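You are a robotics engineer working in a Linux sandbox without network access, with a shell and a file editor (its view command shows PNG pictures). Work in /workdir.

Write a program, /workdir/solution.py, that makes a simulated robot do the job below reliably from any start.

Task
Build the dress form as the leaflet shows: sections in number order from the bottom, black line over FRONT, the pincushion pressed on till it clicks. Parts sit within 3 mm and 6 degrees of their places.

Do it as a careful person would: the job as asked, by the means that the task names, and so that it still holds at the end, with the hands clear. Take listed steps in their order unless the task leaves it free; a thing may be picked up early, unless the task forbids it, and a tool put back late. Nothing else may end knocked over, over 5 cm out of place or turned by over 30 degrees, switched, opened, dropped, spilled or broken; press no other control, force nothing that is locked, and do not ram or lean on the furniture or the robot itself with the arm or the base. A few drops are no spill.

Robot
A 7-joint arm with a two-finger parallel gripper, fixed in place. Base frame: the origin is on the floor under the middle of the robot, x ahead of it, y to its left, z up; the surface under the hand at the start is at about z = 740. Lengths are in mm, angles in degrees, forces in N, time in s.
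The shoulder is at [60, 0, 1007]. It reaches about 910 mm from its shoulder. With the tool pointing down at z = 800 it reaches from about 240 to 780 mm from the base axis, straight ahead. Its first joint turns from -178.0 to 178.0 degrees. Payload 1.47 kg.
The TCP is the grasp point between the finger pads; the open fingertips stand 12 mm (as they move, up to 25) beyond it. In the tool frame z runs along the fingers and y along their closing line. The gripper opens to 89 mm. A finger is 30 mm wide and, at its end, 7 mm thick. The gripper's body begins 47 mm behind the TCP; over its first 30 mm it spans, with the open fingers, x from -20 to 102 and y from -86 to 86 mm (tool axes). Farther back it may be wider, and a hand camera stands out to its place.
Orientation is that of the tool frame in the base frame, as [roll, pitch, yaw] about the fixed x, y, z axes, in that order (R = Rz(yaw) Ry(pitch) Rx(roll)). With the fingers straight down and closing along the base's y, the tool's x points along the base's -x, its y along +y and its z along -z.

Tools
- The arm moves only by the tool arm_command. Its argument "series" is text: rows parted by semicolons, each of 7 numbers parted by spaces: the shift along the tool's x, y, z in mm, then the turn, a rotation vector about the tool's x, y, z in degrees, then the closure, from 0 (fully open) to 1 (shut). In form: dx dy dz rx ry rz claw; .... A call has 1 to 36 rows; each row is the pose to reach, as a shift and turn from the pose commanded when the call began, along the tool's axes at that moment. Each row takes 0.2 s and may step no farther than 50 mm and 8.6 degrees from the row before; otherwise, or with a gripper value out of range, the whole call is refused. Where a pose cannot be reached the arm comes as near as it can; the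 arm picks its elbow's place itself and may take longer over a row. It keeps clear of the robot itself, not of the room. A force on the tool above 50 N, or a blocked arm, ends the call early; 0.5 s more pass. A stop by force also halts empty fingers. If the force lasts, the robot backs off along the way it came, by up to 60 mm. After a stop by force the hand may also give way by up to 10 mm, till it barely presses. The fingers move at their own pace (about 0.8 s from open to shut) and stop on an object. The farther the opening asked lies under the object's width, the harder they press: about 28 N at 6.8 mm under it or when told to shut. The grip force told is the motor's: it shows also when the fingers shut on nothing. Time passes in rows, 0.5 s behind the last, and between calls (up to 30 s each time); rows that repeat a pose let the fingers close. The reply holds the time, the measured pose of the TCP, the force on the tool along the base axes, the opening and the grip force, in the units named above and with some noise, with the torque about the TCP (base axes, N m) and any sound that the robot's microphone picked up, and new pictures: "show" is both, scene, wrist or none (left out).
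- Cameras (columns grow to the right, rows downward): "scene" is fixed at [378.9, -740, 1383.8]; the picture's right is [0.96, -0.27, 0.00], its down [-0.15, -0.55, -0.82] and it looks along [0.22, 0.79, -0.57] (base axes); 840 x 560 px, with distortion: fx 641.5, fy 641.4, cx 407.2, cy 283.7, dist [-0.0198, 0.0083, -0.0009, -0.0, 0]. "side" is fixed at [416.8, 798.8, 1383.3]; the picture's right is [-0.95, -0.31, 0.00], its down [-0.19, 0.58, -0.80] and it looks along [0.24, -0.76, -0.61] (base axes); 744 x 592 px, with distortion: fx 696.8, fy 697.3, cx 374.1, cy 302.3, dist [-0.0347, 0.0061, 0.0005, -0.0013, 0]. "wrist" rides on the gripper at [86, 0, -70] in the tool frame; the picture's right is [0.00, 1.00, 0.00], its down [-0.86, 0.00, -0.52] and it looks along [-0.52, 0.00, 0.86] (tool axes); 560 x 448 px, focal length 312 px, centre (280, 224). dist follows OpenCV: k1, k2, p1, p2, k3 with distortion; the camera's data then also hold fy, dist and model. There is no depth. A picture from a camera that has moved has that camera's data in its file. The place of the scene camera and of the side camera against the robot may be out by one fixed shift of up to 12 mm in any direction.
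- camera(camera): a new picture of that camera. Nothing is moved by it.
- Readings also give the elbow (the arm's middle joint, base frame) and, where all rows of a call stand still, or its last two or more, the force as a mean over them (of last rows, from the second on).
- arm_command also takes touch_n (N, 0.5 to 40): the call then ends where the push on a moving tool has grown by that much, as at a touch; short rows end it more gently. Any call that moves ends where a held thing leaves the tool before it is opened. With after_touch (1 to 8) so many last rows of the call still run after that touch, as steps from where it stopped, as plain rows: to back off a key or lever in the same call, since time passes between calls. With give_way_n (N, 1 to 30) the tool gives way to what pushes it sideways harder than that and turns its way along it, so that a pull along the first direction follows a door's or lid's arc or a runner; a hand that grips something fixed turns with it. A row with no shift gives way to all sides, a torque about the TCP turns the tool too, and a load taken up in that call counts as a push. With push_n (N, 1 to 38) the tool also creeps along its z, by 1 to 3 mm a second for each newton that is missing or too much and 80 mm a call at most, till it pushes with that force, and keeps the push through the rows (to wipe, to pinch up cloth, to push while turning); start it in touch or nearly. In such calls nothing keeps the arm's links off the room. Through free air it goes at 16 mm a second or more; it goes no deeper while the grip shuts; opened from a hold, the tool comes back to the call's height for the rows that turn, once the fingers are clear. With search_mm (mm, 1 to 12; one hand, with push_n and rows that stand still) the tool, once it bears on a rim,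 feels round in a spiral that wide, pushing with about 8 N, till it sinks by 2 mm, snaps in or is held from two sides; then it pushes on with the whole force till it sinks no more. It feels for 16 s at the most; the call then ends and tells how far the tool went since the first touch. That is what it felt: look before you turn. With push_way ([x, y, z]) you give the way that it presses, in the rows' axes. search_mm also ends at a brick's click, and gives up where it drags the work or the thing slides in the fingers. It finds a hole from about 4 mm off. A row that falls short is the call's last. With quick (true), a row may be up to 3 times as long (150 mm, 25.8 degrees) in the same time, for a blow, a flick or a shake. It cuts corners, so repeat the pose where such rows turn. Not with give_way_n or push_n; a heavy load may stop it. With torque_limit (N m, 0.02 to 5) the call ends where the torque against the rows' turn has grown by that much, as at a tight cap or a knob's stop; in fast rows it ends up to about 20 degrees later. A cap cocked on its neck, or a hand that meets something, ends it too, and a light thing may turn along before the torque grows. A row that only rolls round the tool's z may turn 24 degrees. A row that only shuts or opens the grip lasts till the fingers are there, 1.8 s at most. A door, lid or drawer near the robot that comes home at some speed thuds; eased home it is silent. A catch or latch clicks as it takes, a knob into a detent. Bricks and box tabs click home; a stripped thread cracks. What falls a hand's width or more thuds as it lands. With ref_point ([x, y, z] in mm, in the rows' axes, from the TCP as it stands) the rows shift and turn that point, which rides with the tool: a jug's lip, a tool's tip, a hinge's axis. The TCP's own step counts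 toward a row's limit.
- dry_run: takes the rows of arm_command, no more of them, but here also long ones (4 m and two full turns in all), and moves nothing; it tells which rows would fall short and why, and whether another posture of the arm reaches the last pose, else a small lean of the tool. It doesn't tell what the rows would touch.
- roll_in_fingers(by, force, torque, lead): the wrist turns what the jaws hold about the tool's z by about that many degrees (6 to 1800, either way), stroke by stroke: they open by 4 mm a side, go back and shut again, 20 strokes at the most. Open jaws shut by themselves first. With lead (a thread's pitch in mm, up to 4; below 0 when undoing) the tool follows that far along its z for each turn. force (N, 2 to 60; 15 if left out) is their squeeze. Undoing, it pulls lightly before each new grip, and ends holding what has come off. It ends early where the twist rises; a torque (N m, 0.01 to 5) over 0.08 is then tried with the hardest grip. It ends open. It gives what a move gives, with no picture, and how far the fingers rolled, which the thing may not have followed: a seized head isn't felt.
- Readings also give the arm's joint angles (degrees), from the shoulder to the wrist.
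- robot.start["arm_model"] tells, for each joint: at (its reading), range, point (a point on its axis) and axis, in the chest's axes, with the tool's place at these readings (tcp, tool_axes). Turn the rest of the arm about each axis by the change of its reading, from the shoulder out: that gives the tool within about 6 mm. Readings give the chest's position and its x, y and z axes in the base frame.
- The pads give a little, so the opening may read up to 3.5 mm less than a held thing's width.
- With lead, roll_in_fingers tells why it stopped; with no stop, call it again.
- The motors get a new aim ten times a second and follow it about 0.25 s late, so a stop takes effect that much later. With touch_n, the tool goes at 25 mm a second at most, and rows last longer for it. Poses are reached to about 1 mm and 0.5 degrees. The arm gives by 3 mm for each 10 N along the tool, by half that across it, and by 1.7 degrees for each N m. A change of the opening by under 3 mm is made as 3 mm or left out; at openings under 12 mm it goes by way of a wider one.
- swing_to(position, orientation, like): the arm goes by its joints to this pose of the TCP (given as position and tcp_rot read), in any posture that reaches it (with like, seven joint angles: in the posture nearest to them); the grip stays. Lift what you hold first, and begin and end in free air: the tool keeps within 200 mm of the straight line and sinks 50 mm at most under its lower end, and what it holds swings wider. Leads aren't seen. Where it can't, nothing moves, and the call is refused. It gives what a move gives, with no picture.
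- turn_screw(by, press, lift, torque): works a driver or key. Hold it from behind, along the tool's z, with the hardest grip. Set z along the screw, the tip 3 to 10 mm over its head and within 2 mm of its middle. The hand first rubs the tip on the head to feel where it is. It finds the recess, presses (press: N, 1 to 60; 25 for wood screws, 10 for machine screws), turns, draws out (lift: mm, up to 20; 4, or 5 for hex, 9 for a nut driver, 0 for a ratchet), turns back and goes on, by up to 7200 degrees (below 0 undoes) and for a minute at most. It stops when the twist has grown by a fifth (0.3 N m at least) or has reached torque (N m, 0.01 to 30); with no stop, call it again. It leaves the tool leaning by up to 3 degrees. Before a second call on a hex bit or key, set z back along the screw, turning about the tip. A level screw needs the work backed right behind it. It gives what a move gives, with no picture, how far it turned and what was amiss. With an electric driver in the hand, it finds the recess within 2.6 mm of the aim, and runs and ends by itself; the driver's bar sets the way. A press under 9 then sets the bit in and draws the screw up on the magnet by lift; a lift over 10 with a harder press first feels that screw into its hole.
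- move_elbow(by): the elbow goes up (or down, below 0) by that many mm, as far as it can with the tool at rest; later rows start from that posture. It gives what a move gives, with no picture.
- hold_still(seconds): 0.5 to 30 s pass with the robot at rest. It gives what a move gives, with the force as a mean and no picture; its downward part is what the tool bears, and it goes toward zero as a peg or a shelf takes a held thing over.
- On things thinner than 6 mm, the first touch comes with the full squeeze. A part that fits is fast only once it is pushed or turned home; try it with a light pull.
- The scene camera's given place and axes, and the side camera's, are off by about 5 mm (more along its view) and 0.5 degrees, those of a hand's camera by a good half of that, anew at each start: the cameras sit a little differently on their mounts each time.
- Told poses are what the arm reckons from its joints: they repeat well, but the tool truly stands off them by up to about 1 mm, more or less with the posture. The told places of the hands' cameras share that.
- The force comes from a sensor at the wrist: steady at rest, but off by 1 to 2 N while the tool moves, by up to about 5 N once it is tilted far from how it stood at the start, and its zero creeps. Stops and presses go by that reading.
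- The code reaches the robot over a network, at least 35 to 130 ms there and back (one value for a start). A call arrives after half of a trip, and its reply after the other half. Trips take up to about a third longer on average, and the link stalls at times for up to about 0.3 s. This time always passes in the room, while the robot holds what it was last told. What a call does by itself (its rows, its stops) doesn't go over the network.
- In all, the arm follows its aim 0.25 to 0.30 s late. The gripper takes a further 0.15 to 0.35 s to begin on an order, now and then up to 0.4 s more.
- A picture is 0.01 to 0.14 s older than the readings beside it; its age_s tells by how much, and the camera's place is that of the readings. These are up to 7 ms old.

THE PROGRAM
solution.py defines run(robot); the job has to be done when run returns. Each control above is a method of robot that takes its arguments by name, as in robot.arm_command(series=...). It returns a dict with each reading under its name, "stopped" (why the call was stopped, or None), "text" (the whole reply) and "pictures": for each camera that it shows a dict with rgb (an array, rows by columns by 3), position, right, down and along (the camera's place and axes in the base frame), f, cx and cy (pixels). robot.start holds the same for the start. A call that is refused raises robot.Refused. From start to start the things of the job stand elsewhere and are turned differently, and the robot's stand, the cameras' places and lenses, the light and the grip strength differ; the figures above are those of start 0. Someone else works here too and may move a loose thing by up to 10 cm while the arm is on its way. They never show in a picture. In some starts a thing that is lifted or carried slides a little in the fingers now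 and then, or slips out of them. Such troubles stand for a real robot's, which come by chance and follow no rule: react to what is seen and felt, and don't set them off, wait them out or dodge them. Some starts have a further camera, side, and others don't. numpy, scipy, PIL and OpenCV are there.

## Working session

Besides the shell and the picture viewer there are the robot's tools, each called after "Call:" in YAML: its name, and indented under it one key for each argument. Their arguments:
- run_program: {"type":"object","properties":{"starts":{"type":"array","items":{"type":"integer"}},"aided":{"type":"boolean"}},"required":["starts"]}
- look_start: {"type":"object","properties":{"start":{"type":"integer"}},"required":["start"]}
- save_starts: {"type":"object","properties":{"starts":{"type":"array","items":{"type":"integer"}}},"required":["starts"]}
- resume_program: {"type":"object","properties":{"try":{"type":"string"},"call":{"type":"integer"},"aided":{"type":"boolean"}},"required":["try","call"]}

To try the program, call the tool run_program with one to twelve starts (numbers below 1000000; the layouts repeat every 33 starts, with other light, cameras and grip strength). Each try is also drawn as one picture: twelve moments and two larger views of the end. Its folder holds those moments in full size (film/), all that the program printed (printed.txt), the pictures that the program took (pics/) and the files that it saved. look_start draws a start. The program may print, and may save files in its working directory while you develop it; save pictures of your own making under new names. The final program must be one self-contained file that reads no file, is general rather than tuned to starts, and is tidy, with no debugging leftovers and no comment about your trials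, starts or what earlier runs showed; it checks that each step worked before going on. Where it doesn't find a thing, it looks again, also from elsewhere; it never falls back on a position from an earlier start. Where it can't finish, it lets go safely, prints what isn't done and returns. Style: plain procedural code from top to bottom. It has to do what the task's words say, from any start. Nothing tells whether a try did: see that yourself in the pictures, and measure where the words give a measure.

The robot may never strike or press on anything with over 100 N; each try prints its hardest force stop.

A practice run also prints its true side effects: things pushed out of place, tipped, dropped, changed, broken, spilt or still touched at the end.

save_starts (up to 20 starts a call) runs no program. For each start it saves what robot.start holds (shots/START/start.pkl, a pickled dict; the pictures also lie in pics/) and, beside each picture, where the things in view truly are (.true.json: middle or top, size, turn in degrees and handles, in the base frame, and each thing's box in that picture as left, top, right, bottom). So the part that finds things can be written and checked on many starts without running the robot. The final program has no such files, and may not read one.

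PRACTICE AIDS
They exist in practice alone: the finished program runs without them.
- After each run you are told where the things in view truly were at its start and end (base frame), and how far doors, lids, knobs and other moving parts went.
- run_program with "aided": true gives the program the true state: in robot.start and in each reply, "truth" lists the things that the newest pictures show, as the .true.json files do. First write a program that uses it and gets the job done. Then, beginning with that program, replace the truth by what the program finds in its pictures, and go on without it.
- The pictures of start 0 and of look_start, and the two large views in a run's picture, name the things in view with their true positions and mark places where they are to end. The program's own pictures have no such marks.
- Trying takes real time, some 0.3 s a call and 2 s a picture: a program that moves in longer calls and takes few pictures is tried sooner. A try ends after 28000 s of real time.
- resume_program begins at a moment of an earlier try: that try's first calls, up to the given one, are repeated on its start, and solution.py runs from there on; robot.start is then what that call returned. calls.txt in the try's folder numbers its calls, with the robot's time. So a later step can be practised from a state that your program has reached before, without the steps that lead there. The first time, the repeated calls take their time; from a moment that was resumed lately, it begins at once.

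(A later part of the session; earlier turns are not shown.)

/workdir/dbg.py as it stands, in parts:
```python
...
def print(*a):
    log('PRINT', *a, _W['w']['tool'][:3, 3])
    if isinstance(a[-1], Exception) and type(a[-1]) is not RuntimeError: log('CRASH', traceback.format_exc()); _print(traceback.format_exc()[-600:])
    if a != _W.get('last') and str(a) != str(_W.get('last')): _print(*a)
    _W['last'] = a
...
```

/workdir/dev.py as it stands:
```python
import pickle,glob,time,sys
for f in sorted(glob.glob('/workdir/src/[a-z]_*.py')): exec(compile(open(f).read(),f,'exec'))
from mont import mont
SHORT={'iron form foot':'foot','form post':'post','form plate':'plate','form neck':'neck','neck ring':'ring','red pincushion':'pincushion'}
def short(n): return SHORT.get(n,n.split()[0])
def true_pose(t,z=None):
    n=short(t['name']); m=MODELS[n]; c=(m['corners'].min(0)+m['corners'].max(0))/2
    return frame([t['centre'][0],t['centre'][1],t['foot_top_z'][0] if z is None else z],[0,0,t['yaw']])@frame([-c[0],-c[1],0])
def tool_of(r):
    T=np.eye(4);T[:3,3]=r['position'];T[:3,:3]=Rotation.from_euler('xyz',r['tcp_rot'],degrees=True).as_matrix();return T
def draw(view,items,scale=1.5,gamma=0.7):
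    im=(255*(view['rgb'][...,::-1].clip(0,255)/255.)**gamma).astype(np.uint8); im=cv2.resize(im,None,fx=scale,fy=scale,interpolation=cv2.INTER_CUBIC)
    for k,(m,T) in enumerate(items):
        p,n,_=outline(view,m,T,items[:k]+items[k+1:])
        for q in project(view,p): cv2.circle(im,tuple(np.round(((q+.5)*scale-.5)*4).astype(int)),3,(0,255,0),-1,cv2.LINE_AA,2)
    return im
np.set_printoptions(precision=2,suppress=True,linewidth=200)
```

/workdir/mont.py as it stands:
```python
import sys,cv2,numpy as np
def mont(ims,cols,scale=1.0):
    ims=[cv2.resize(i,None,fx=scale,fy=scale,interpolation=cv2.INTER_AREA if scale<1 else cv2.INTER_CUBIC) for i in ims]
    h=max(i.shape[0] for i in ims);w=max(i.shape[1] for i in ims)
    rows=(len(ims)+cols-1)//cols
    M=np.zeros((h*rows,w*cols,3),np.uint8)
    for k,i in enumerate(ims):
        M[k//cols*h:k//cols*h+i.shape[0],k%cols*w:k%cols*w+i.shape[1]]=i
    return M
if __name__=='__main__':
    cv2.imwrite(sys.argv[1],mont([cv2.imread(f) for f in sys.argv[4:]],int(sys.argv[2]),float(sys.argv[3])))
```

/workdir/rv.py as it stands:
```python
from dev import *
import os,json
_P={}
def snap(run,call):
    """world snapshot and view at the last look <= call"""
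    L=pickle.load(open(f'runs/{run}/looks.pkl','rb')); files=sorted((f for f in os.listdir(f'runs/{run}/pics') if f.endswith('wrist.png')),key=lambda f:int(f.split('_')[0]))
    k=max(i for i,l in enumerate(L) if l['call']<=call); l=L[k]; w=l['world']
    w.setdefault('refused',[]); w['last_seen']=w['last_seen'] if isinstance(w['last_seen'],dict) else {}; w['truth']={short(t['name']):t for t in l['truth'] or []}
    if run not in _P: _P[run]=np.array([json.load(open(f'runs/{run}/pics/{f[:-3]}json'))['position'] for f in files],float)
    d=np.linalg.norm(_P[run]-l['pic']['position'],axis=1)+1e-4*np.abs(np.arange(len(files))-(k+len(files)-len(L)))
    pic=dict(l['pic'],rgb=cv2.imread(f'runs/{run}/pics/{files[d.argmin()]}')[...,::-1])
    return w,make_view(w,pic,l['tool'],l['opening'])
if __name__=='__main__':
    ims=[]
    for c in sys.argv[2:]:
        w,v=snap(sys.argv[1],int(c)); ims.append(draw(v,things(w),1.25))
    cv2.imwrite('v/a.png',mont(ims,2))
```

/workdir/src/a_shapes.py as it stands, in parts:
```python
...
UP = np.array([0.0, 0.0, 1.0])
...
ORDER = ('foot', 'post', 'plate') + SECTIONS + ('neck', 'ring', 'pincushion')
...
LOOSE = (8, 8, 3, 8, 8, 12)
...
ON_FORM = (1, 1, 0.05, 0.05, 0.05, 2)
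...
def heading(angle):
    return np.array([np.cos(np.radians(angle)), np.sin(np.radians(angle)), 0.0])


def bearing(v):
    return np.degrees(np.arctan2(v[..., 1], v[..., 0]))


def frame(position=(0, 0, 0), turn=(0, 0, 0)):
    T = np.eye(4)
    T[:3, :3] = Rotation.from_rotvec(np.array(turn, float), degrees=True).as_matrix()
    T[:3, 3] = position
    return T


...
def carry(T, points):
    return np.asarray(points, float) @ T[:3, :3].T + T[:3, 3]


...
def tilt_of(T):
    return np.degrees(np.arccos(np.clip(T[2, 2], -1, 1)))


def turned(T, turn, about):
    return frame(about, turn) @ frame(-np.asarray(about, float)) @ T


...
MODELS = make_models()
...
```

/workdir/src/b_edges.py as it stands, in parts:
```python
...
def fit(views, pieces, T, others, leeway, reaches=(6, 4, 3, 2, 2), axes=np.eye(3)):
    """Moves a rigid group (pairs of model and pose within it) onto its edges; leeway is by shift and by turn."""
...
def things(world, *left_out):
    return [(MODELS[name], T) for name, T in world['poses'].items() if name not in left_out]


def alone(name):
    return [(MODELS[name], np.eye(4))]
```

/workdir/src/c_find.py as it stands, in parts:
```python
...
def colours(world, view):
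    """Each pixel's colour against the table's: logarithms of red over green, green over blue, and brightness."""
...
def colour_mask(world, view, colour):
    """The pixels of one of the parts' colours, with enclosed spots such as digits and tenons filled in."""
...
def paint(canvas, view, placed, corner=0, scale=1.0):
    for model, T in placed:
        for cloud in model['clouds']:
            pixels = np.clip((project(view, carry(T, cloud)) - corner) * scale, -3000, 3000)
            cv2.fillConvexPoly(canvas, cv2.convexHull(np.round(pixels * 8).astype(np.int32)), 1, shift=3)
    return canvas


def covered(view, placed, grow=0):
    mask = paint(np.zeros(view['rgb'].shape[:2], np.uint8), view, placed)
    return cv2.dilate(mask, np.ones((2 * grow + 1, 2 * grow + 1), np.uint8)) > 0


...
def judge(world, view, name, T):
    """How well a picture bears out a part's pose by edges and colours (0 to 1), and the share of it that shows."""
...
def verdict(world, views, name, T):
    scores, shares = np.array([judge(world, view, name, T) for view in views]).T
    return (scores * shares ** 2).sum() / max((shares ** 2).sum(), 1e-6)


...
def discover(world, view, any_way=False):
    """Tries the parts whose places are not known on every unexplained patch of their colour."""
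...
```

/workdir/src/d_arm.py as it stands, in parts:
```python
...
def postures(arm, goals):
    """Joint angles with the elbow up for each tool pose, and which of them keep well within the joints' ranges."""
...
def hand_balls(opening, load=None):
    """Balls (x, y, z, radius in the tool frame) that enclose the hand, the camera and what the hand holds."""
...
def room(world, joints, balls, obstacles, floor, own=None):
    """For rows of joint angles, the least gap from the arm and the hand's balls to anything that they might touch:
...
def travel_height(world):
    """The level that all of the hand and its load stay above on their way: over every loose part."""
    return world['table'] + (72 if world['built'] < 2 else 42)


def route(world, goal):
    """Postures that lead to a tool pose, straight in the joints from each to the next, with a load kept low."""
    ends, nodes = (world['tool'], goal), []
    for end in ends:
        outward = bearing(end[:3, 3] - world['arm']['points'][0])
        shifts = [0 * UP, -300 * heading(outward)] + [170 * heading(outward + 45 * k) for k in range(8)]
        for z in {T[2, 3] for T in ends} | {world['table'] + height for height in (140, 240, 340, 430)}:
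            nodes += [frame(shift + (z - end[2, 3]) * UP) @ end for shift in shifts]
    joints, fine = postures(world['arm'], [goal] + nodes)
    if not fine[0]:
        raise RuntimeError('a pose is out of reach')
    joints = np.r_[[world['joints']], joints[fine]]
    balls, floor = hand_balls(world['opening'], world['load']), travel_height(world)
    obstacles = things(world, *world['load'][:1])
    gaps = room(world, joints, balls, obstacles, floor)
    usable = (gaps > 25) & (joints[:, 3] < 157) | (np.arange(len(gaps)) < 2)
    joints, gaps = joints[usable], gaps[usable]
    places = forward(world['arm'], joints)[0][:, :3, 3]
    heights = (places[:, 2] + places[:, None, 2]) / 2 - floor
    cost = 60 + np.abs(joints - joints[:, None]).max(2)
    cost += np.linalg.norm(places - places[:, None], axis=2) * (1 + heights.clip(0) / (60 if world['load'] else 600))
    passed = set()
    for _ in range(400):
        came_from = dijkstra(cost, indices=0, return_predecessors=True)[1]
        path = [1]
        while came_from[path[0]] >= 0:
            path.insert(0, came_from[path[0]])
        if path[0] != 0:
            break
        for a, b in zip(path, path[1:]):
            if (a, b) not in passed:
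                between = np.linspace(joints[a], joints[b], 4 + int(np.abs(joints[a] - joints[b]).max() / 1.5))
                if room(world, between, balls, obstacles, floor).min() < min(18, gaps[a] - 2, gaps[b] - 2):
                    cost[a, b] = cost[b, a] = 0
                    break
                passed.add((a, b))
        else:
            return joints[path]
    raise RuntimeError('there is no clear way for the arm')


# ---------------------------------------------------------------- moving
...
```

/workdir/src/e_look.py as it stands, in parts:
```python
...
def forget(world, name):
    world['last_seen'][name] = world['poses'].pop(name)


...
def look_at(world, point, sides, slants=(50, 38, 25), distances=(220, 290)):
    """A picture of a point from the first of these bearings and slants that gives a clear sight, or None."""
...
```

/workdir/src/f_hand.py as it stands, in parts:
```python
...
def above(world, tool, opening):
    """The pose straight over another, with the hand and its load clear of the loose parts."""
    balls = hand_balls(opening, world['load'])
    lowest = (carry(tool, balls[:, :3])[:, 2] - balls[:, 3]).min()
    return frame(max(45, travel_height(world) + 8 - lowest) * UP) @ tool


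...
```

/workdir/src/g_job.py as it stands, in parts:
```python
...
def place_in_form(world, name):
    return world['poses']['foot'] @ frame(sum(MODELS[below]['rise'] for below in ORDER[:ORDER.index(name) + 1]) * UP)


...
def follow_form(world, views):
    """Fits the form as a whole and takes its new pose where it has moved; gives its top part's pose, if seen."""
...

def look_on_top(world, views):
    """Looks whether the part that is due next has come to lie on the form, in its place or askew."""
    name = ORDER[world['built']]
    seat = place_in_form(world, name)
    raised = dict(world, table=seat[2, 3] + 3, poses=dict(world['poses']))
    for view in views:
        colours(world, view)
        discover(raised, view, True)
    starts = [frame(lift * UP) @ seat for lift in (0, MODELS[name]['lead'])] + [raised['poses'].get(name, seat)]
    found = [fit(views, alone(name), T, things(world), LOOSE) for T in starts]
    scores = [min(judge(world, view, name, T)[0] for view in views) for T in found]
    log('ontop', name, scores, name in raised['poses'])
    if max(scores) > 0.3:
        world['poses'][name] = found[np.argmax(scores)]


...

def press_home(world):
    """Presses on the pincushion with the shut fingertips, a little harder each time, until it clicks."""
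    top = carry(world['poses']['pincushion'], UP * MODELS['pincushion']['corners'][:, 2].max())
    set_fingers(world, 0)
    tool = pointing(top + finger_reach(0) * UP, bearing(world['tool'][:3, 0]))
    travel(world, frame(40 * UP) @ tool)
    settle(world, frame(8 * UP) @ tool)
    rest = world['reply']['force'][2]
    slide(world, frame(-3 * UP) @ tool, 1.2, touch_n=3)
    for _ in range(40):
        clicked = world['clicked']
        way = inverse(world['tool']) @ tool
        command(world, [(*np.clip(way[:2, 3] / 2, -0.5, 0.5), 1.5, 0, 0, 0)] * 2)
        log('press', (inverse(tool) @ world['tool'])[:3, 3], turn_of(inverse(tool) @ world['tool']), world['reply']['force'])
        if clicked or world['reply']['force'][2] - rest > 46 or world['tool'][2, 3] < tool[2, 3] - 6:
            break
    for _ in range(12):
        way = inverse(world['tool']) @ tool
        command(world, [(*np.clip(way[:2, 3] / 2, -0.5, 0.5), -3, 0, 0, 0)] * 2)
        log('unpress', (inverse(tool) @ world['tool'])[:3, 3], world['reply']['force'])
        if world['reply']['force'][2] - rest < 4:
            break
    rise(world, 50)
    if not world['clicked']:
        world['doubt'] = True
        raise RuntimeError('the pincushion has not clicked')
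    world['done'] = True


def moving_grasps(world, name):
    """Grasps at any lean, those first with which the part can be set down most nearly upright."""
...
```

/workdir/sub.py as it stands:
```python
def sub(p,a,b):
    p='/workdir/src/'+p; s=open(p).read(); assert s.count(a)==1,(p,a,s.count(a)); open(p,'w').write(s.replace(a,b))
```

```bash
cd /workdir; awk '$1>=882 && $1<=945' runs/029_start67/log.txt | cut -c1-170; cat src/a_shapes.py | head -210
```

```text
882 1221 DROP ring [-2.26 1.62 -29.42]
883 1224 PRINT Trouble: the ring slipped out of the fingers [501.10 -3.30 1123.10]
889 1234 form neck 0.68 [0.19 0.30] 0.22 [-0.54 0.46] 0.22
889 1234 ontop ring [0.00 0.00 0.00] True
889 1234 check neck 0.68
898 1252 aside ring
914 1279 grasp ring 1.86 [460.29 -14.39 752.00] [0.57 0.14 -0.81] -0.59 32.50 61.48
915 1282 PRINT Trouble: there is no clear way for the arm [432.50 -68.00 875.70]
915 1282 aside ring
926 1306 grasp ring 1.53 [460.66 -14.50 751.95] [0.57 0.16 -0.81] -0.59 32.47 61.76
927 1310 PRINT Trouble: there is no clear way for the arm [555.50 -72.90 921.10]
927 1310 aside ring
941 1332 grasp ring 1.42 [460.73 -14.35 751.86] [0.69 0.09 -0.72] -0.69 32.39 92.08
942 1334 PRINT Trouble: there is no clear way for the arm [558.10 -69.20 921.10]
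942 1334 aside ring
"""Builds the dress form: post into the foot, plate, sections 1 to 10, neck, ring, pincushion.

Every part is found by fitting its outline to the hand camera's pictures. Poses are 4 x 4 matrices in
the base frame, in mm and degrees. A part's origin is at its bottom, on the form's axis; its front is -y.
"""
import cv2
import numpy as np
from scipy.sparse.csgraph import dijkstra
from scipy.spatial import ConvexHull
from scipy.spatial.transform import Rotation

UP = np.array([0.0, 0.0, 1.0])
SECTIONS = ('seat', 'hip', 'haunch', 'belly', 'waist', 'midriff', 'rib', 'bust', 'chest', 'shoulder')
ORDER = ('foot', 'post', 'plate') + SECTIONS + ('neck', 'ring', 'pincushion')

# Half length, depth to the front and depth to the back: at the seams between the sections, and half way up each.
SEAMS = ((39, 24, 26), (42, 25, 29), (43, 26, 31), (39, 25, 27), (33, 23, 22),
         (30, 22, 20), (32, 25, 21), (36, 33, 23), (38, 30, 25), (43, 23, 23))
MIDDLES = ((40.5, 24.5, 27.5), (42.4, 25.5, 30.1), (41.8, 25.5, 27.9), (35.7, 23.8, 24.1), (30.9, 22.3, 20.6),
           (30.5, 23.2, 20.3), (34.0, 29.7, 22.0), (36.8, 32.0, 24.2), (40.8, 26.2, 24.2))
# Each section's tenon against the wood beside it: logarithms of red over green, green over blue, and brightness.
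TENON_COLOURS = np.array([(0.94, -0.16, -0.63), (0.36, 0.37, -0.23), (0.0, 0.73, -0.08), (-0.64, 0.26, -0.47),
                          (-1.09, -0.37, -0.1), (-0.52, -0.78, -0.36), (0.31, -0.95, -0.44), (0.22, -0.43, 0.18),
                          (-0.14, -0.29, 0.38), (-0.1, -0.25, -0.52)])

# How far a fit may move a pose, by shift and by turn.
ON_TABLE = (20, 20, 0.05, 0.05, 0.05, 20)
ROUGHLY_ON_TABLE = (10, 10, 3, 0.3, 0.3, 15)
LOOSE = (8, 8, 3, 8, 8, 12)
IN_HAND = (4, 0.7, 3, 2, 8, 4)
ON_FORM = (1, 1, 0.05, 0.05, 0.05, 2)


# ---------------------------------------------------------------- geometry

def unit(v):
    return v / np.maximum(np.linalg.norm(v, axis=-1, keepdims=True), 1e-9)


def wrap(angle, period=360):
    return (angle + period / 2) % period - period / 2


def heading(angle):
    return np.array([np.cos(np.radians(angle)), np.sin(np.radians(angle)), 0.0])


def bearing(v):
    return np.degrees(np.arctan2(v[..., 1], v[..., 0]))


def frame(position=(0, 0, 0), turn=(0, 0, 0)):
    T = np.eye(4)
    T[:3, :3] = Rotation.from_rotvec(np.array(turn, float), degrees=True).as_matrix()
    T[:3, 3] = position
    return T


def inverse(T):
    return np.linalg.inv(T)


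def carry(T, points):
    return np.asarray(points, float) @ T[:3, :3].T + T[:3, 3]


def turn_of(T):
    return Rotation.from_matrix(T[:3, :3]).as_rotvec(degrees=True)


def tilt_of(T):
    return np.degrees(np.arccos(np.clip(T[2, 2], -1, 1)))


def turned(T, turn, about):
    return frame(about, turn) @ frame(-np.asarray(about, float)) @ T


def levelled(T, z):
    return frame([T[0, 3], T[1, 3], z], bearing(T[:3, 0]) * UP)


# ---------------------------------------------------------------- shapes

def oval(z, half, front=None, back=None, power=2.0, count=64):
    angle = (np.arange(count) + 0.5) * 2 * np.pi / count
    c, s = np.cos(angle), np.sin(angle)
    front = half if front is None else front
    back = front if back is None else back
    r = (np.abs(c) ** power + np.abs(s) ** power) ** (-1 / power)
    return np.c_[half * r * c, np.where(s < 0, front, back) * r * s, np.full(count, z)]


def oblong(z, a, b, x=0.0, y=0.0):
    return np.array([[x + a, y + b, z], [x - a, y + b, z], [x - a, y - b, z], [x + a, y - b, z]], float)


def solid_edges(rings):
    """Edges of a stack of rings: both ends and the normals of the two faces that meet there."""
    here = np.array(rings)
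    ahead = np.roll(here, -1, 1)
    side = unit(np.cross(ahead[1:] - here[:-1], here[1:] - ahead[:-1]))
    lid = np.tile(UP, (1, here.shape[1], 1))
    faces = np.concatenate([-lid, side, lid])
    around = np.stack([here, ahead, faces[:-1], faces[1:]], 2)
    upward = np.stack([here[:-1], here[1:], np.roll(side, 1, 1), side], 2)
    return np.concatenate([around, upward]).reshape(-1, 4, 3)


def marking(points, normal, closed=True):
    normal = np.broadcast_to(normal, points.shape)
    edges = np.stack([points, np.roll(points, -1, 0), normal, normal], 1)
    return edges if closed else edges[:-1]


def black_line(rings, half_width):
    spine = np.array([[0, ring[:, 1].min(), ring[0, 2]] for ring in rings])
    normal = unit(np.cross([1, 0, 0], np.diff(spine, axis=0)))
    side = np.outer(np.broadcast_to(half_width, len(spine)), [1, 0, 0])
    return [marking(spine + way * side, np.r_[normal, normal[-1:]], False) for way in (-1, 1)]


def make_model(solids, marks=(), pitch=1.6, **facts):
    """Points along all edges of some convex solids and of the marks on them, with the solids' bounding planes."""
    groups = [solid_edges(rings) for rings in solids] + list(marks)
    edges = np.concatenate(groups)
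    owner = np.concatenate([np.full(len(group), i) for i, group in enumerate(groups)])
    counts = np.maximum(1, np.round(np.linalg.norm(edges[:, 1] - edges[:, 0], axis=1) / pitch)).astype(int)
    share = np.concatenate([(np.arange(count) + 0.5) / count for count in counts])
    edges, owner = np.repeat(edges, counts, 0), np.repeat(owner, counts)
    clouds = [np.concatenate([ring[::max(1, len(ring) // 24)] for ring in rings]) for rings in solids]
    corners = np.concatenate(clouds)
    middle = (corners.min(0) + corners.max(0)) / 2
    return dict(points=edges[:, 0] + share[:, None] * (edges[:, 1] - edges[:, 0]),
                tangents=unit(edges[:, 1] - edges[:, 0]), normals=edges[:, 2:], owner=owner,
                sharp=((edges[:, 2] * edges[:, 3]).sum(1) < 0.85) | (owner >= len(solids)),
                hulls=[np.unique(np.round(ConvexHull(cloud).equations, 4), axis=0) for cloud in clouds],
                clouds=clouds, corners=corners, middle=middle, radius=np.linalg.norm(corners - middle, axis=1).max(),
                wall=np.array(solids[0]), extents=np.array([(cloud @ DIRECTIONS.T).max(0) for cloud in clouds]),
                **facts)


def make_models():
    """Facts: colour, the turn after which it looks the same, its height over the part below, how far it slides on."""
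    def tenon(z):
        return [oblong(z, 10, 5.5), oblong(z + 4.5, 10, 5.5), oblong(z + 6, 8.5, 4)]

    def slab(*levels):
        return [oval(*level, power=2.3) for level in levels]

    mortise = marking(oblong(0, 10.3, 5.8), -UP)
    models = {}
    models['foot'] = make_model(
        [[oval(0, 58.8, 46.4), oval(2, 61.5, 49.1), oval(6.7, 61.5, 49.1), oval(11.3, 51.4, 41), oval(12, 40, 32)],
         [oblong(12, 17, 17), oblong(30, 17, 17)]],
        [marking(oblong(30, 10.2, 10.2), UP), marking(oblong(12.4, 18.3, 6.8, y=-27.6), UP)],
        colour='black', period=360, rise=0, lead=0)
    models['post'] = make_model(
        [[oblong(0, 8.4, 8.4), oblong(1.4, 9.8, 9.8), oblong(66.6, 9.8, 9.8), oblong(68, 8.4, 8.4)]],
        colour='brown', period=90, rise=12, lead=18)
    models['plate'] = make_model(
        [slab((0, 33.9, 19.9), (20, 38.9, 24.9)), tenon(20)], [marking(oblong(0, 10.3, 10.3), -UP)],
        colour='brown', period=180, rise=54, lead=14)
    for i, name in enumerate(SECTIONS[:-1]):
        rings = slab((0, *SEAMS[i]), (8.5, *MIDDLES[i]), (17, *SEAMS[i + 1]))
        models[name] = make_model([rings, tenon(17)], black_line(rings, 0.06 * MIDDLES[i][0]) + [mortise],
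                                  colour='wood', period=360, rise=17 if i else 20, lead=6)
    rings = slab((0, *SEAMS[-1]), (8.2, 42.1, 21.1, 22), (11, 38.2, 19.7, 20.8), (17, 17, 14, 15))
    models['shoulder'] = make_model(
        [rings, tenon(17)], black_line(rings, [2.6, 2.5, 2.3, 1]) + [marking(rings[-1], UP), mortise],
        colour='wood', period=360, rise=17, lead=6)
    rings = slab((0, 17, 14, 15), (20, 14, 14, 14))
    pin = [oval(20, 3.9, count=24), oval(37, 3.9, count=24), oval(38, 2.9, count=24)]
    models['neck'] = make_model([rings, pin], black_line(rings, 1) + [mortise],
                                colour='wood', period=360, rise=17, lead=6)
    models['ring'] = make_model(
        [[oval(0, 15.1), oval(1.1, 16.2), oval(7.9, 16.2), oval(9, 15.1)]],
        [marking(oval(9, 4.2, count=24), UP), marking(oval(0, 4.2, count=24), -UP)],
        colour='brown', period=0, rise=20, lead=18)
    dome = ((11.8, 16.2), (14.2, 16.9), (17.8, 16.9), (21.2, 15.4), (24, 12.6), (26.1, 8.3), (27, 3.5))
    models['pincushion'] = make_model(
        [[oval(0, 15.6), oval(11.8, 15.6)], [oval(*level) for level in dome]],
        [marking(oval(0, 4.2, count=24), -UP)], colour='red', period=0, rise=9, lead=9)
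    sheet = [carry(frame(turn=[0, -60, 0]), oblong(z, 148.5, 210, x=148.5)) for z in (-1, 0)]
    models['leaflet'] = make_model([sheet], pitch=6)
    models['leaflet']['extents'][0] = (np.r_[sheet[1], oblong(0, 100, 210, x=100)] @ DIRECTIONS.T).max(0)
    return models


DIRECTIONS = np.array([heading(k * 360 / count) * np.cos(np.radians(rise)) + UP * np.sin(np.radians(rise))
                       for rise, count in ((-90, 1), (-60, 8), (-30, 12), (0, 24), (30, 12), (60, 8), (90, 1))
                       for k in range(count)])
MODELS = make_models()


def finger_reach(opening):
    """How far the fingertips stand beyond the TCP."""
    return np.interp(opening, [0, 18, 36, 53, 71, 89], [25.2, 25.6, 24.9, 22.8, 19.0, 12.7])


def finger_model(opening):
    tip, inner = finger_reach(opening), opening / 2
    solids = []
    for side in (-1, 1):
        solids += [[oblong(z, 15.5, 3.7, y=side * (inner + 3.8)) for z in (tip - 44, tip + 0.5)],
                   [oblong(z, 12, 5, y=side * (inner + 11)) for z in (tip - 45, tip - 17)],
                   [oblong(-58, 21, 30, y=side * (inner / 2 + 36)), oblong(tip - 40, 21, 9, y=side * (inner + 14))]]
    return make_model(solids, pitch=100)
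```

View /workdir/v/a.png

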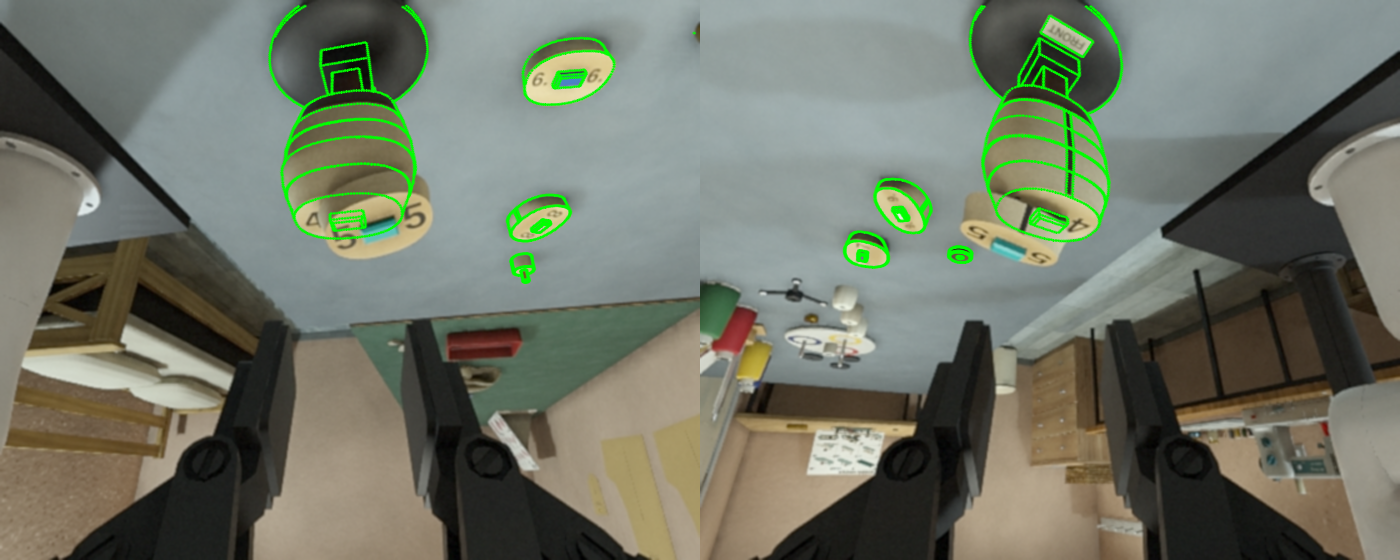

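```bash
cd /workdir; cat > t21.py <<'EOF'
from rv import *
def log(*a): print(*a)
w,v2=snap('029_start68',503); _,v1=snap('029_start68',501)
views=[v1,v2]
name='waist'; seat=place_in_form(w,name); print(seat[:3,3], w['truth'].get('waist'))
for view in views:
    raised = dict(w, table=seat[2, 3] + 3, poses=dict(w['poses']))
    colours(w,view); t=time.time(); discover(raised,view,True)
    T=raised['poses'].get(name)
    print(time.time()-t, None if T is None else (T[:3,3],tilt_of(T),[judge(w,v,name,T) for v in views]))
    if T is not None:
        T=fit(views,alone(name),T,things(w),LOOSE); print(T[:3,3],tilt_of(T),[judge(w,v,name,T) for v in views])
EOF
python3 t21.py
```

```text
[422.49  58.22 894.88] {'name': 'waist section', 'centre': [441.0, 69.0, 908.0], 'size': [66.0, 45.0, 23.0], 'yaw': 2.0, 'tilt': 17, 'foot_top_z': [886.0, 930.0]}
13.65426754951477 None
7.3758862018585205 (array([612.33, 398.69, 922.7 ]), np.float64(97.75625464189865), [(0.0, 0.0), (np.float64(0.5723280944065574), np.float64(1.0))])
[612.48 398.87 921.34] 98.22315039695891 [(0.0, 0.0), (np.float64(0.6194848502513506), np.float64(1.0))]
```

```bash
cd /workdir; cat > t21.py <<'EOF'
from rv import *
def log(*a): print(*a)
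def ontop(world,views,name):
    seat = place_in_form(world, name); model=MODELS[name]
    starts=[seat]
    for reach in (0,12,24):
        for way in range(0,360,45) if reach else (0,):
            for yaw in (0,25,-25):
                T=frame(reach*heading(way)+model['lead']*UP)@seat
                T=turned(T,yaw*UP,T[:3,3])
                starts.append(turned(T,reach*0.6*heading(way+90),T[:3,3]))
    found = [fit(views, alone(name), T, things(world), LOOSE,(8,6,4,3,2,2)) for T in starts]
    found = [fit(views, alone(name), T, things(world), LOOSE) for T in found]
    scores = [min(judge(world, view, name, T)[0] for view in views) for T in found]
    o=np.argsort(scores)[::-1][:5]
    print(name,[(round(scores[i],2),i) for i in o], carry(found[o[0]],model['middle']), tilt_of(found[o[0]]), world['truth'].get(name,{}).get('centre'))
for run,c1,c2 in [('029_start68',501,503),('029_start66',234,236),('029_start66',448,450),('029_start66',556,558),('029_start66',831,833),('029_start66',971,973),('029_start67',239,241),('029_start67',529,531),('029_start67',887,889),('029_start68',129,131),('029_start68',357,359)]:
    w,v2=snap(run,c2); _,v1=snap(run,c1)
    t=time.time(); ontop(w,[v1,v2],ORDER[w['built']]); print('   t',round(time.time()-t,1))
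EOF
python3 t21.py
```

```text
waist [(np.float64(0.26), np.int64(8)), (np.float64(0.24), np.int64(7)), (np.float64(0.24), np.int64(28)), (np.float64(0.23), np.int64(10)), (np.float64(0.22), np.int64(1))] [431.57  66.37 910.71] 15.853512055478076 [441.0, 69.0, 908.0]
   t 4.5
plate [(np.float64(0.03), np.int64(9)), (np.float64(0.03), np.int64(4)), (np.float64(0.02), np.int64(0)), (np.float64(0.02), np.int64(3)), (np.float64(0.02), np.int64(6))] [499.78  18.62 831.8 ] 6.492029103900948 [556.0, 38.0, 759.0]
   t 3.8
haunch [(np.float64(0.61), np.int64(0)), (np.float64(0.57), np.int64(1)), (np.float64(0.23), np.int64(3)), (np.float64(0.21), np.int64(22)), (np.float64(0.2), np.int64(8))] [493.23  13.62 871.07] 0.5605864846310982 [493.0, 13.0, 871.0]
   t 5.0
belly [(np.float64(0.29), np.int64(0)), (np.float64(0.13), np.int64(3)), (np.float64(0.12), np.int64(1)), (np.float64(0.12), np.int64(6)), (np.float64(0.11), np.int64(27))] [491.74  12.5  887.18] 1.7063457142970635 [370.0, -174.0, 751.0]
   t 4.8
chest [(np.float64(0.63), np.int64(0)), (np.float64(0.26), np.int64(1)), (np.float64(0.2), np.int64(3)), (np.float64(0.2), np.int64(24)), (np.float64(0.19), np.int64(2))] [489.72   9.62 972.5 ] 0.84123880088243 [490.0, 10.0, 973.0]
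   t 4.8
neck [(np.float64(0.06), np.int64(5)), (np.float64(0.06), np.int64(6)), (np.float64(0.05), np.int64(4)), (np.float64(0.04), np.int64(9)), (np.float64(0.04), np.int64(7))] [ 506.74   10.96 1021.48] 6.980491895533588 [539.0, 86.0, 759.0]
   t 3.9
plate [(np.float64(0.03), np.int64(8)), (np.float64(0.03), np.int64(0)), (np.float64(0.02), np.int64(5)), (np.float64(0.02), np.int64(24)), (np.float64(0.02), np.int64(26))] [512.5    6.61 832.  ] 5.695650780840022 [463.0, -118.0, 753.0]
   t 4.1
midriff [(np.float64(0.63), np.int64(0)), (np.float64(0.32), np.int64(1)), (np.float64(0.29), np.int64(2)), (np.float64(0.21), np.int64(3)), (np.float64(0.19), np.int64(23))] [502.91  -3.51 921.97] 0.6689221148850418 [503.0, -3.0, 922.0]
   t 4.3
ring [(np.float64(0.0), np.int64(0)), (np.float64(0.0), np.int64(32)), (np.float64(0.0), np.int64(31)), (np.float64(0.0), np.int64(33)), (np.float64(0.0), np.int64(42))] [ 502.51   -5.3  1020.28] 9.174560179003393 [461.0, -14.0, 756.0]
   t 3.2
post [(np.float64(0.01), np.int64(9)), (np.float64(0.01), np.int64(7)), (np.float64(0.01), np.int64(36)), (np.float64(0.01), np.int64(8)), (np.float64(0.01), np.int64(31))] [434.33  70.96 805.59] 11.478872661215286 [394.0, -4.0, 757.0]
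   t 3.0
haunch [(np.float64(0.75), np.int64(0)), (np.float64(0.34), np.int64(1)), (np.float64(0.22), np.int64(2)), (np.float64(0.22), np.int64(13)), (np.float64(0.17), np.int64(23))] [423.13  60.58 871.8 ] 0.1568846637290113 [423.0, 60.0, 871.0]
   t 4.7
```

```bash
cd /workdir; cat > t21.py <<'EOF'
from rv import *
def log(*a): print(*a)
def ontop(world,views,name):
    seat, model = place_in_form(world, name), MODELS[name]
    windows=[]
    for view in views:
        mask = colour_mask(world, view, model['colour'])
        evidence = (2 * mask.astype(np.float32) - 1) * ~covered(view, things(world) + [(view['fingers'], view['tool'])], 1)
        windows.append(cv2.resize(evidence, None, fx=0.5, fy=0.5, interpolation=cv2.INTER_AREA))
    def cover(T):
        return sum((paint(np.zeros(window.shape, np.uint8), view, [(model, T)], 0.5, 0.5) * window).sum() for view, window in zip(views, windows))
    rng = np.random.default_rng(0)
    best = [frame(model['lead'] * UP) @ seat]
    for spread in (14, 7, 4, 2):
        steps = rng.normal(0, spread, (500, 6)) * [1, 1, 0.3, 0.8, 0.8, 1.5]
        tried = [frame(step[:3]) @ turned(T, step[3:], T[:3, 3]) for T, step in zip(best * 500, steps)]
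        best = sorted(best + tried, key=cover)[-25:]
    found = [fit(views, alone(name), T, things(world), LOOSE) for T in [seat] + best]
    found = [fit(views, alone(name), T, things(world), LOOSE) for T in found]
    scores = [min(judge(world, view, name, T)[0] for view in views) for T in found]
    o=np.argsort(scores)[::-1][:5]
    print(name,[(round(float(scores[i]),2),int(i)) for i in o], carry(found[o[0]],model['middle']), round(tilt_of(found[o[0]])), world['truth'].get(name,{}).get('centre'), round(cover(found[o[0]])), round(cover(seat)))
for run,c1,c2 in [('029_start68',501,503),('029_start66',234,236),('029_start66',448,450),('029_start66',556,558),('029_start66',831,833),('029_start66',971,973),('029_start67',239,241),('029_start67',529,531),('029_start67',887,889),('029_start68',129,131),('029_start68',357,359)]:
    w,v2=snap(run,c2); _,v1=snap(run,c1)
    t=time.time(); ontop(w,[v1,v2],ORDER[w['built']]); print('   t',round(time.time()-t,1))
EOF
python3 t21.py
```

```text
waist [(0.79, 22), (0.79, 19), (0.79, 20), (0.79, 14), (0.79, 24)] [441.69  69.08 908.18] 17 [441.0, 69.0, 908.0] 812 136
   t 2.5
plate [(0.06, 22), (0.06, 13), (0.06, 25), (0.05, 2), (0.05, 3)] [496.16   5.01 816.01] 32 [556.0, 38.0, 759.0] -803 -1524
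   t 2.2
haunch [(0.63, 3), (0.63, 20), (0.62, 13), (0.62, 18), (0.61, 4)] [493.26  13.53 871.15] 0 [493.0, 13.0, 871.0] 589 580
   t 2.8
belly [(0.29, 0), (0.25, 16), (0.25, 13), (0.24, 7), (0.23, 23)] [491.76  12.5  887.21] 2 [370.0, -174.0, 751.0] -230 -260
   t 2.8
chest [(0.63, 5), (0.63, 25), (0.63, 23), (0.63, 16), (0.63, 7)] [489.72   9.62 972.5 ] 1 [490.0, 10.0, 973.0] 666 644
   t 2.9
neck [(0.22, 19), (0.2, 4), (0.19, 11), (0.14, 9), (0.13, 17)] [488.45   9.63 998.34] 22 [539.0, 86.0, 759.0] -70 -430
   t 2.3
plate [(0.06, 25), (0.06, 15), (0.05, 18), (0.05, 6), (0.05, 11)] [515.49  14.27 826.58] 54 [463.0, -118.0, 753.0] -394 -1276
   t 2.2
midriff [(0.63, 23), (0.63, 14), (0.63, 16), (0.63, 15), (0.63, 8)] [502.91  -3.51 921.97] 1 [503.0, -3.0, 922.0] 616 613
   t 2.7
ring [(0.0, 5), (0.0, 25), (0.0, 15), (0.0, 22), (0.0, 23)] [ 503.83   -2.94 1016.02] 23 [461.0, -14.0, 756.0] -86 -163
   t 2.0
post [(0.03, 24), (0.03, 19), (0.03, 22), (0.03, 7), (0.03, 8)] [428.57 112.21 800.96] 23 [394.0, -4.0, 757.0] -239 -674
   t 1.7
haunch [(0.76, 10), (0.75, 12), (0.75, 4), (0.75, 21), (0.75, 9)] [423.16  60.66 871.84] 0 [423.0, 60.0, 871.0] 730 717
   t 2.7
```

```bash
cd /workdir; cat > t22.py <<'EOF'
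from rv import *
def log(*a): print(*a)
w,v=snap('029_start67',914)
found=moving_grasps(w,'ring'); print(len(found), w['poses']['ring'][:3,3], w['poses']['foot'][:3,3])
for g in found[:12]:
    w['opening']=g['opening']
    goal=above(w,g['tool'],g['opening']); j,f=postures(w['arm'],[goal])
    gap=room(w,j,hand_balls(w['opening']),things(w),travel_height(w))
    t=time.time()
    try: n=len(route(w,goal))
    except RuntimeError as e: n=str(e)
    print(round(g['cost']),g['tool'][:3,2],g['tool'][:3,0],goal[:3,3],j[0].round(),gap,n,round(time.time()-t,1))
print(room(w,w['joints'][None],hand_balls(w['opening']),things(w),travel_height(w)))
cv2.imwrite('v/a.png',draw(v,things(w),1.25))
EOF
python3 t22.py
```

```text
3 [461.57 -15.06 753.08] [503.15  -5.07 739.94]
61 [ 0.56  0.18 -0.81] [-0.77 -0.24 -0.59] [458.01 -16.42 828.05] [  2.  -5.   0. 153. 111.  10.  57.] [1.87] there is no clear way for the arm 2.1
63 [ 0.61  0.19 -0.77] [-0.73 -0.23 -0.64] [456.41 -16.93 827.8 ] [ -0.  -5.   0. 154. 121.  13.  44.] [2.35] there is no clear way for the arm 0.9
76 [ 0.66  0.21 -0.72] [-0.69 -0.22 -0.69] [454.86 -17.42 827.41] [ -3.  -6.   0. 156. 128.  18.  35.] [2.84] there is no clear way for the arm 0.9
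[27.81]
```

```bash
cd /workdir; python3 - <<'EOF'
from sub import sub
sub('src/d_arm.py','''        for z in {T[2, 3] for T in ends} | {world['table'] + height for height in (140, 240, 340, 430)}:
            nodes += [frame(shift + (z - end[2, 3]) * UP) @ end for shift in shifts]
''','''        for z in {T[2, 3] for T in ends} | {world['table'] + height for height in (140, 240, 340, 430)}:
            nodes += [frame(shift + (z - end[2, 3]) * UP) @ end for shift in shifts]
        nodes += [frame(60 * heading(outward + 45 * k) + lift * UP) @ end for k in range(8) for lift in (20, 60)]
''')
sub('src/d_arm.py','''    usable = (gaps > 25) & (joints[:, 3] < 157) | (np.arange(len(gaps)) < 2)
''','''    usable = (gaps > min(25, gaps[:2].min() + 12)) & (joints[:, 3] < max(157, joints[:2, 3].max() + 10))
    usable[:2] = True
''')
EOF
python3 t22.py
```

```text
3 [461.57 -15.06 753.08] [503.15  -5.07 739.94]
61 [ 0.56  0.18 -0.81] [-0.77 -0.24 -0.59] [458.01 -16.42 828.05] [  2.  -5.   0. 153. 111.  10.  57.] [1.87] there is no clear way for the arm 2.3
63 [ 0.61  0.19 -0.77] [-0.73 -0.23 -0.64] [456.41 -16.93 827.8 ] [ -0.  -5.   0. 154. 121.  13.  44.] [2.35] there is no clear way for the arm 0.9
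76 [ 0.66  0.21 -0.72] [-0.69 -0.22 -0.69] [454.86 -17.42 827.41] [ -3.  -6.   0. 156. 128.  18.  35.] [2.84] there is no clear way for the arm 0.9
[27.81]Traceback (most recent call last):
  File "<stdin>", line 2, in <module>
  File "/workdir/sub.py", line 2, in sub
    p='/workdir/src/'+p; s=open(p).read(); assert s.count(a)==1,(p,a,s.count(a)); open(p,'w').write(s.replace(a,b))
                           ~~~~^^^
FileNotFoundError: [Errno 2] No such file or directory: '/workdir/src/src/d_arm.py'
```

```bash
cd /workdir; python3 - <<'EOF'
from sub import sub
sub('d_arm.py','''        for z in {T[2, 3] for T in ends} | {world['table'] + height for height in (140, 240, 340, 430)}:
            nodes += [frame(shift + (z - end[2, 3]) * UP) @ end for shift in shifts]
''','''        for z in {T[2, 3] for T in ends} | {world['table'] + height for height in (140, 240, 340, 430)}:
            nodes += [frame(shift + (z - end[2, 3]) * UP) @ end for shift in shifts]
        nodes += [frame(60 * heading(outward + 45 * k) + lift * UP) @ end for k in range(8) for lift in (20, 60)]
''')
sub('d_arm.py','''    usable = (gaps > 25) & (joints[:, 3] < 157) | (np.arange(len(gaps)) < 2)
''','''    usable = (gaps > min(25, gaps[:2].min() + 12)) & (joints[:, 3] < max(157, joints[:2, 3].max() + 10))
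    usable[:2] = True
''')
EOF
python3 t22.py
```

```text
3 [461.57 -15.06 753.08] [503.15  -5.07 739.94]
61 [ 0.56  0.18 -0.81] [-0.77 -0.24 -0.59] [458.01 -16.42 828.05] [  2.  -5.   0. 153. 111.  10.  57.] [1.87] there is no clear way for the arm 4.0
63 [ 0.61  0.19 -0.77] [-0.73 -0.23 -0.64] [456.41 -16.93 827.8 ] [ -0.  -5.   0. 154. 121.  13.  44.] [2.35] there is no clear way for the arm 2.2
76 [ 0.66  0.21 -0.72] [-0.69 -0.22 -0.69] [454.86 -17.42 827.41] [ -3.  -6.   0. 156. 128.  18.  35.] [2.84] 4 0.1
[27.81]
```

```bash
cd /workdir; cat >> t22.py <<'EOF'
g=found[0]; goal=above(w,g['tool'],g['opening']); outward=bearing(goal[:3,3]-w['arm']['points'][0])
nodes=[frame(60 * heading(outward + 45 * k) + lift * UP) @ goal for k in range(8) for lift in (20, 60)]
j,f=postures(w['arm'],nodes); j0=postures(w['arm'],[goal])[0][0]
B=hand_balls(w['opening'])
for a,b in zip(j,f): print(a.round(),b,room(w,a[None],B,things(w),travel_height(w)),room(w,np.linspace(j0,a,20),B,things(w),travel_height(w)).min().round(1))
EOF
python3 t22.py | tail -16
```

```text
[  2.   1.   0. 145.  94.   9.  74.] True [-28.42] -28.4
[  1.  -7.   0. 149.  71.  10.  96.] True [-31.56] -31.6
[ 10.  -1.   0. 146. 104.   4.  70.] True [-25.6] -25.6
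[ 10.  -9.   0. 152.  72.   5. 102.] True [-29.69] -29.7
[ 15.  -7.   0. 151. 116.   2.  62.] True [-14.46] -20.8
[ 16. -17.   0. 161.  69.   1. 110.] True [-6.21] -15.0
[ 14. -16.   0. 161. 114.   2.  64.] True [13.95] -8.1
[ 12. -29.   0. 171.  56.   4. 120.] False [15.33] -6.6
[  5. -23.   0. 168.  96.   7.  74.] True [34.92] 1.8
[  1. -36.   0. 174.  55.  12. 112.] False [34.48] 0.2
[ -7. -18.   0. 164.  87.  14.  72.] True [32.58] 1.5
[ -9. -29.   0. 168.  62.  18.  97.] True [32.19] -4.1
[-10.  -9.   0. 156.  87.  16.  70.] True [10.16] -10.5
[-11. -18.   0. 158.  67.  18.  90.] True [11.51] -11.5
[ -6.  -2.   0. 148.  89.  13.  72.] True [-20.02] -24.1
[ -7. -10.   0. 151.  69.  15.  91.] True [-11.72] -16.4
```

```bash
cd /workdir; python3 - <<'EOF'
from sub import sub
sub('d_arm.py','''    usable = (gaps > min(25, gaps[:2].min() + 12)) & (joints[:, 3] < max(157, joints[:2, 3].max() + 10))
    usable[:2] = True
''','''    usable = (gaps > 25) | (np.arange(len(gaps)) < 2)
''')
sub('d_arm.py','''    cost = 60 + np.abs(joints - joints[:, None]).max(2)
''','''    folded = 100 * (joints[:, 3] - 155).clip(0)
    cost = 60 + np.abs(joints - joints[:, None]).max(2) + folded + folded[:, None]
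''')
sub('d_arm.py','''        else:
            return joints[path]
    raise RuntimeError('there is no clear way for the arm')''','''        else:
            return joints[path]
    world['refused'].append(joints[1])
    raise RuntimeError('there is no clear way for the arm')''')
EOF
python3 t22.py | head -5
```

```text
3 [461.57 -15.06 753.08] [503.15  -5.07 739.94]
61 [ 0.56  0.18 -0.81] [-0.77 -0.24 -0.59] [458.01 -16.42 828.05] [  2.  -5.   0. 153. 111.  10.  57.] [1.87] 4 2.5
63 [ 0.61  0.19 -0.77] [-0.73 -0.23 -0.64] [456.41 -16.93 827.8 ] [ -0.  -5.   0. 154. 121.  13.  44.] [2.35] 4 1.3
76 [ 0.66  0.21 -0.72] [-0.69 -0.22 -0.69] [454.86 -17.42 827.41] [ -3.  -6.   0. 156. 128.  18.  35.] [2.84] 4 1.2
[27.81]
```

```bash
cd /workdir; python3 - <<'EOF'
import re
p='src/g_job.py'; s=open(p).read()
a=s.index('def look_on_top('); b=s.index('def press_home(')
s=s[:a]+'''def unexplained(world, views, name):
    """Half-size pictures that are 1 where a part's colour shows, 0 where other things stand, and -1 elsewhere."""
    maps = [(2 * colour_mask(world, view, MODELS[name]['colour']).astype(np.float32) - 1)
            * ~covered(view, things(world, name) + [(view['fingers'], view['tool'])], 1) for view in views]
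    return [cv2.resize(signs, None, fx=0.5, fy=0.5, interpolation=cv2.INTER_AREA) for signs in maps]


def cover(views, maps, name, T):
    return sum((paint(np.zeros(signs.shape, np.uint8), view, [(MODELS[name], T)], 0.5, 0.5) * signs).sum()
               for view, signs in zip(views, maps))


def find_on_top(world, views, name):
    """A part's pose where it lies on the part below it, in its place or askew; else None."""
    seat, maps, others = place_in_form(world, name), unexplained(world, views, name), things(world, name)
    best, chance = [frame(MODELS[name]['lead'] * UP) @ seat], np.random.default_rng(0)
    for spread in (14, 7, 4, 2):
        steps = chance.normal(0, spread, (500, 6)) * [1, 1, 0.3, 0.8, 0.8, 1.5]
        tried = [frame(step[:3]) @ turned(T, step[3:], T[:3, 3]) for T, step in zip(best * 500, steps)]
        best = sorted(best + tried, key=lambda T: cover(views, maps, name, T))[-25:]
    found = [fit(views, alone(name), T, others, LOOSE, (6, 4, 3, 2, 4, 3, 2, 2)) for T in [seat] + best]
    scores = [min(judge(world, view, name, T)[0] for view in views) * (cover(views, maps, name, T) > 0) for T in found]
    log('ontop', name, max(scores), cover(views, maps, name, found[np.argmax(scores)]))
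    return found[np.argmax(scores)] if max(scores) > 0.3 else None


def check_form(world):
    """Looks at the form from its sides for a part that fell on it, and no longer counts what has left its place."""
    views, place = [], world['poses'][ORDER[world['built'] - 1]][:3, 3] + 20 * UP
    for side in (70, -70):
        view = look_at(world, place, bearing(place) + side * np.array([1, 1.4, 0.6, 1.8]), (55, 42), (240, 320))
        views += [view] if view else []
    if not views:
        raise RuntimeError('the form cannot be seen from anywhere')
    follow_form(world, views)
    for name in set(ORDER[world['built']:][:1]) - set(world['poses']):
        T = find_on_top(world, views, name)
        if T is not None:
            world['poses'][name] = T
    for name in ORDER[:world['built']][::-1]:
        T = fit(views, alone(name), world['poses'][name], things(world, name), ON_FORM)
        filled = name == 'foot' or cover(views, unexplained(world, views, name), name, T) > 0
        log('check', name, verdict(world, views, name, T), cover(views, unexplained(world, views, name), name, T))
        if filled and verdict(world, views, name, T) > 0.33:
            break
        askew = None if name == 'foot' else find_on_top(world, views, name)
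        if filled and name != 'foot' and askew is None:
            break
        print(f'The {name} is no longer in its place.')
        forget(world, name)
        world['built'] -= 1
        if askew is not None:
            world['poses'][name] = askew
            break
    world['doubt'] = False


'''+s[b:]
open(p,'w').write(s)
EOF
cat > t21.py <<'EOF'
from rv import *
import dev
def log(*a): print('   ',*a)
dev.log=log
cases=[('029_start68',501,503),('029_start66',234,236),('029_start66',448,450),('029_start66',556,558),('029_start66',831,833),('029_start66',971,973),('029_start67',239,241),('029_start67',529,531),('029_start67',887,889),('029_start68',129,131),('029_start68',357,359)]
for run,c1,c2 in cases:
    w,v2=snap(run,c2); _,v1=snap(run,c1)
    vs=iter([v1,v2]); dev.look_at=lambda *a: next(vs)
    print(run,c2,ORDER[w['built']]); t=time.time(); check_form(w); print('    ->',w['built'],ORDER[w['built']] in w['poses'],round(time.time()-t,1))
EOF
python3 t21.py | grep -v form
```

```text
029_start68 503 waist
    ontop waist 0.7883033354570381 811.75
    check belly 0.516448078767087 101.0
    -> 7 True 2.3
029_start66 236 plate
    ontop plate 0.0 -1552.5
    check post 0.8347062893548943 715.75
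    -> 2 False 2.0
029_start66 450 haunch
    ontop haunch 0.6135723450959355 583.25
    check hip 0.36645312001853003 -5.5
    ontop hip 0.15810376037021426 0.5
The hip is no longer in its place.
    check seat 0.4810287587269675 59.0
    -> 4 False 4.6
029_start66 558 belly
    ontop belly 0.24126666588842535 2.5
    check haunch 0.5808755615945016 521.75
    -> 6 False 2.4
029_start66 833 chest
    ontop chest 0.6321417420287733 666.25
    check bust 0.4337916660030324 -3.25
    ontop bust 0.0789822274250358 2.25
The bust is no longer in its place.
    check rib 0.35506714988585075 111.5
    -> 10 False 4.7
029_start66 973 neck
    ontop neck 0.0 -433.75
    check shoulder 0.5336760721462417 73.75
    -> 13 False 2.2
029_start67 241 plate
    ontop plate 0.0 -1247.5
    check post 0.6698785292553107 694.5
    -> 2 False 1.8
029_start67 531 midriff
    ontop midriff 0.6323916763013607 615.5
    check waist 0.443842981301504 -7.0
    ontop waist 0.0 -6.25
The waist is no longer in its place.
    check belly 0.3109613737193874 17.75
    ontop belly 0.2728533795919455 16.75
    -> 7 False 6.4
029_start67 889 ring
    ontop ring 0.0 -168.25
    check neck 0.6753544589730907 338.0
    -> 14 False 1.9
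029_start68 131 post
    ontop post 0.0 -599.75
    check foot 0.7422615515542439 3655.0
    -> 1 False 1.5
029_start68 359 haunch
    ontop haunch 0.7546701137815419 728.75
    check hip 0.332514797791777 -3.5
    ontop hip 0.0 -6.75
The hip is no longer in its place.
    check seat 0.3954669128975669 82.75
    -> 4 False 4.3
```

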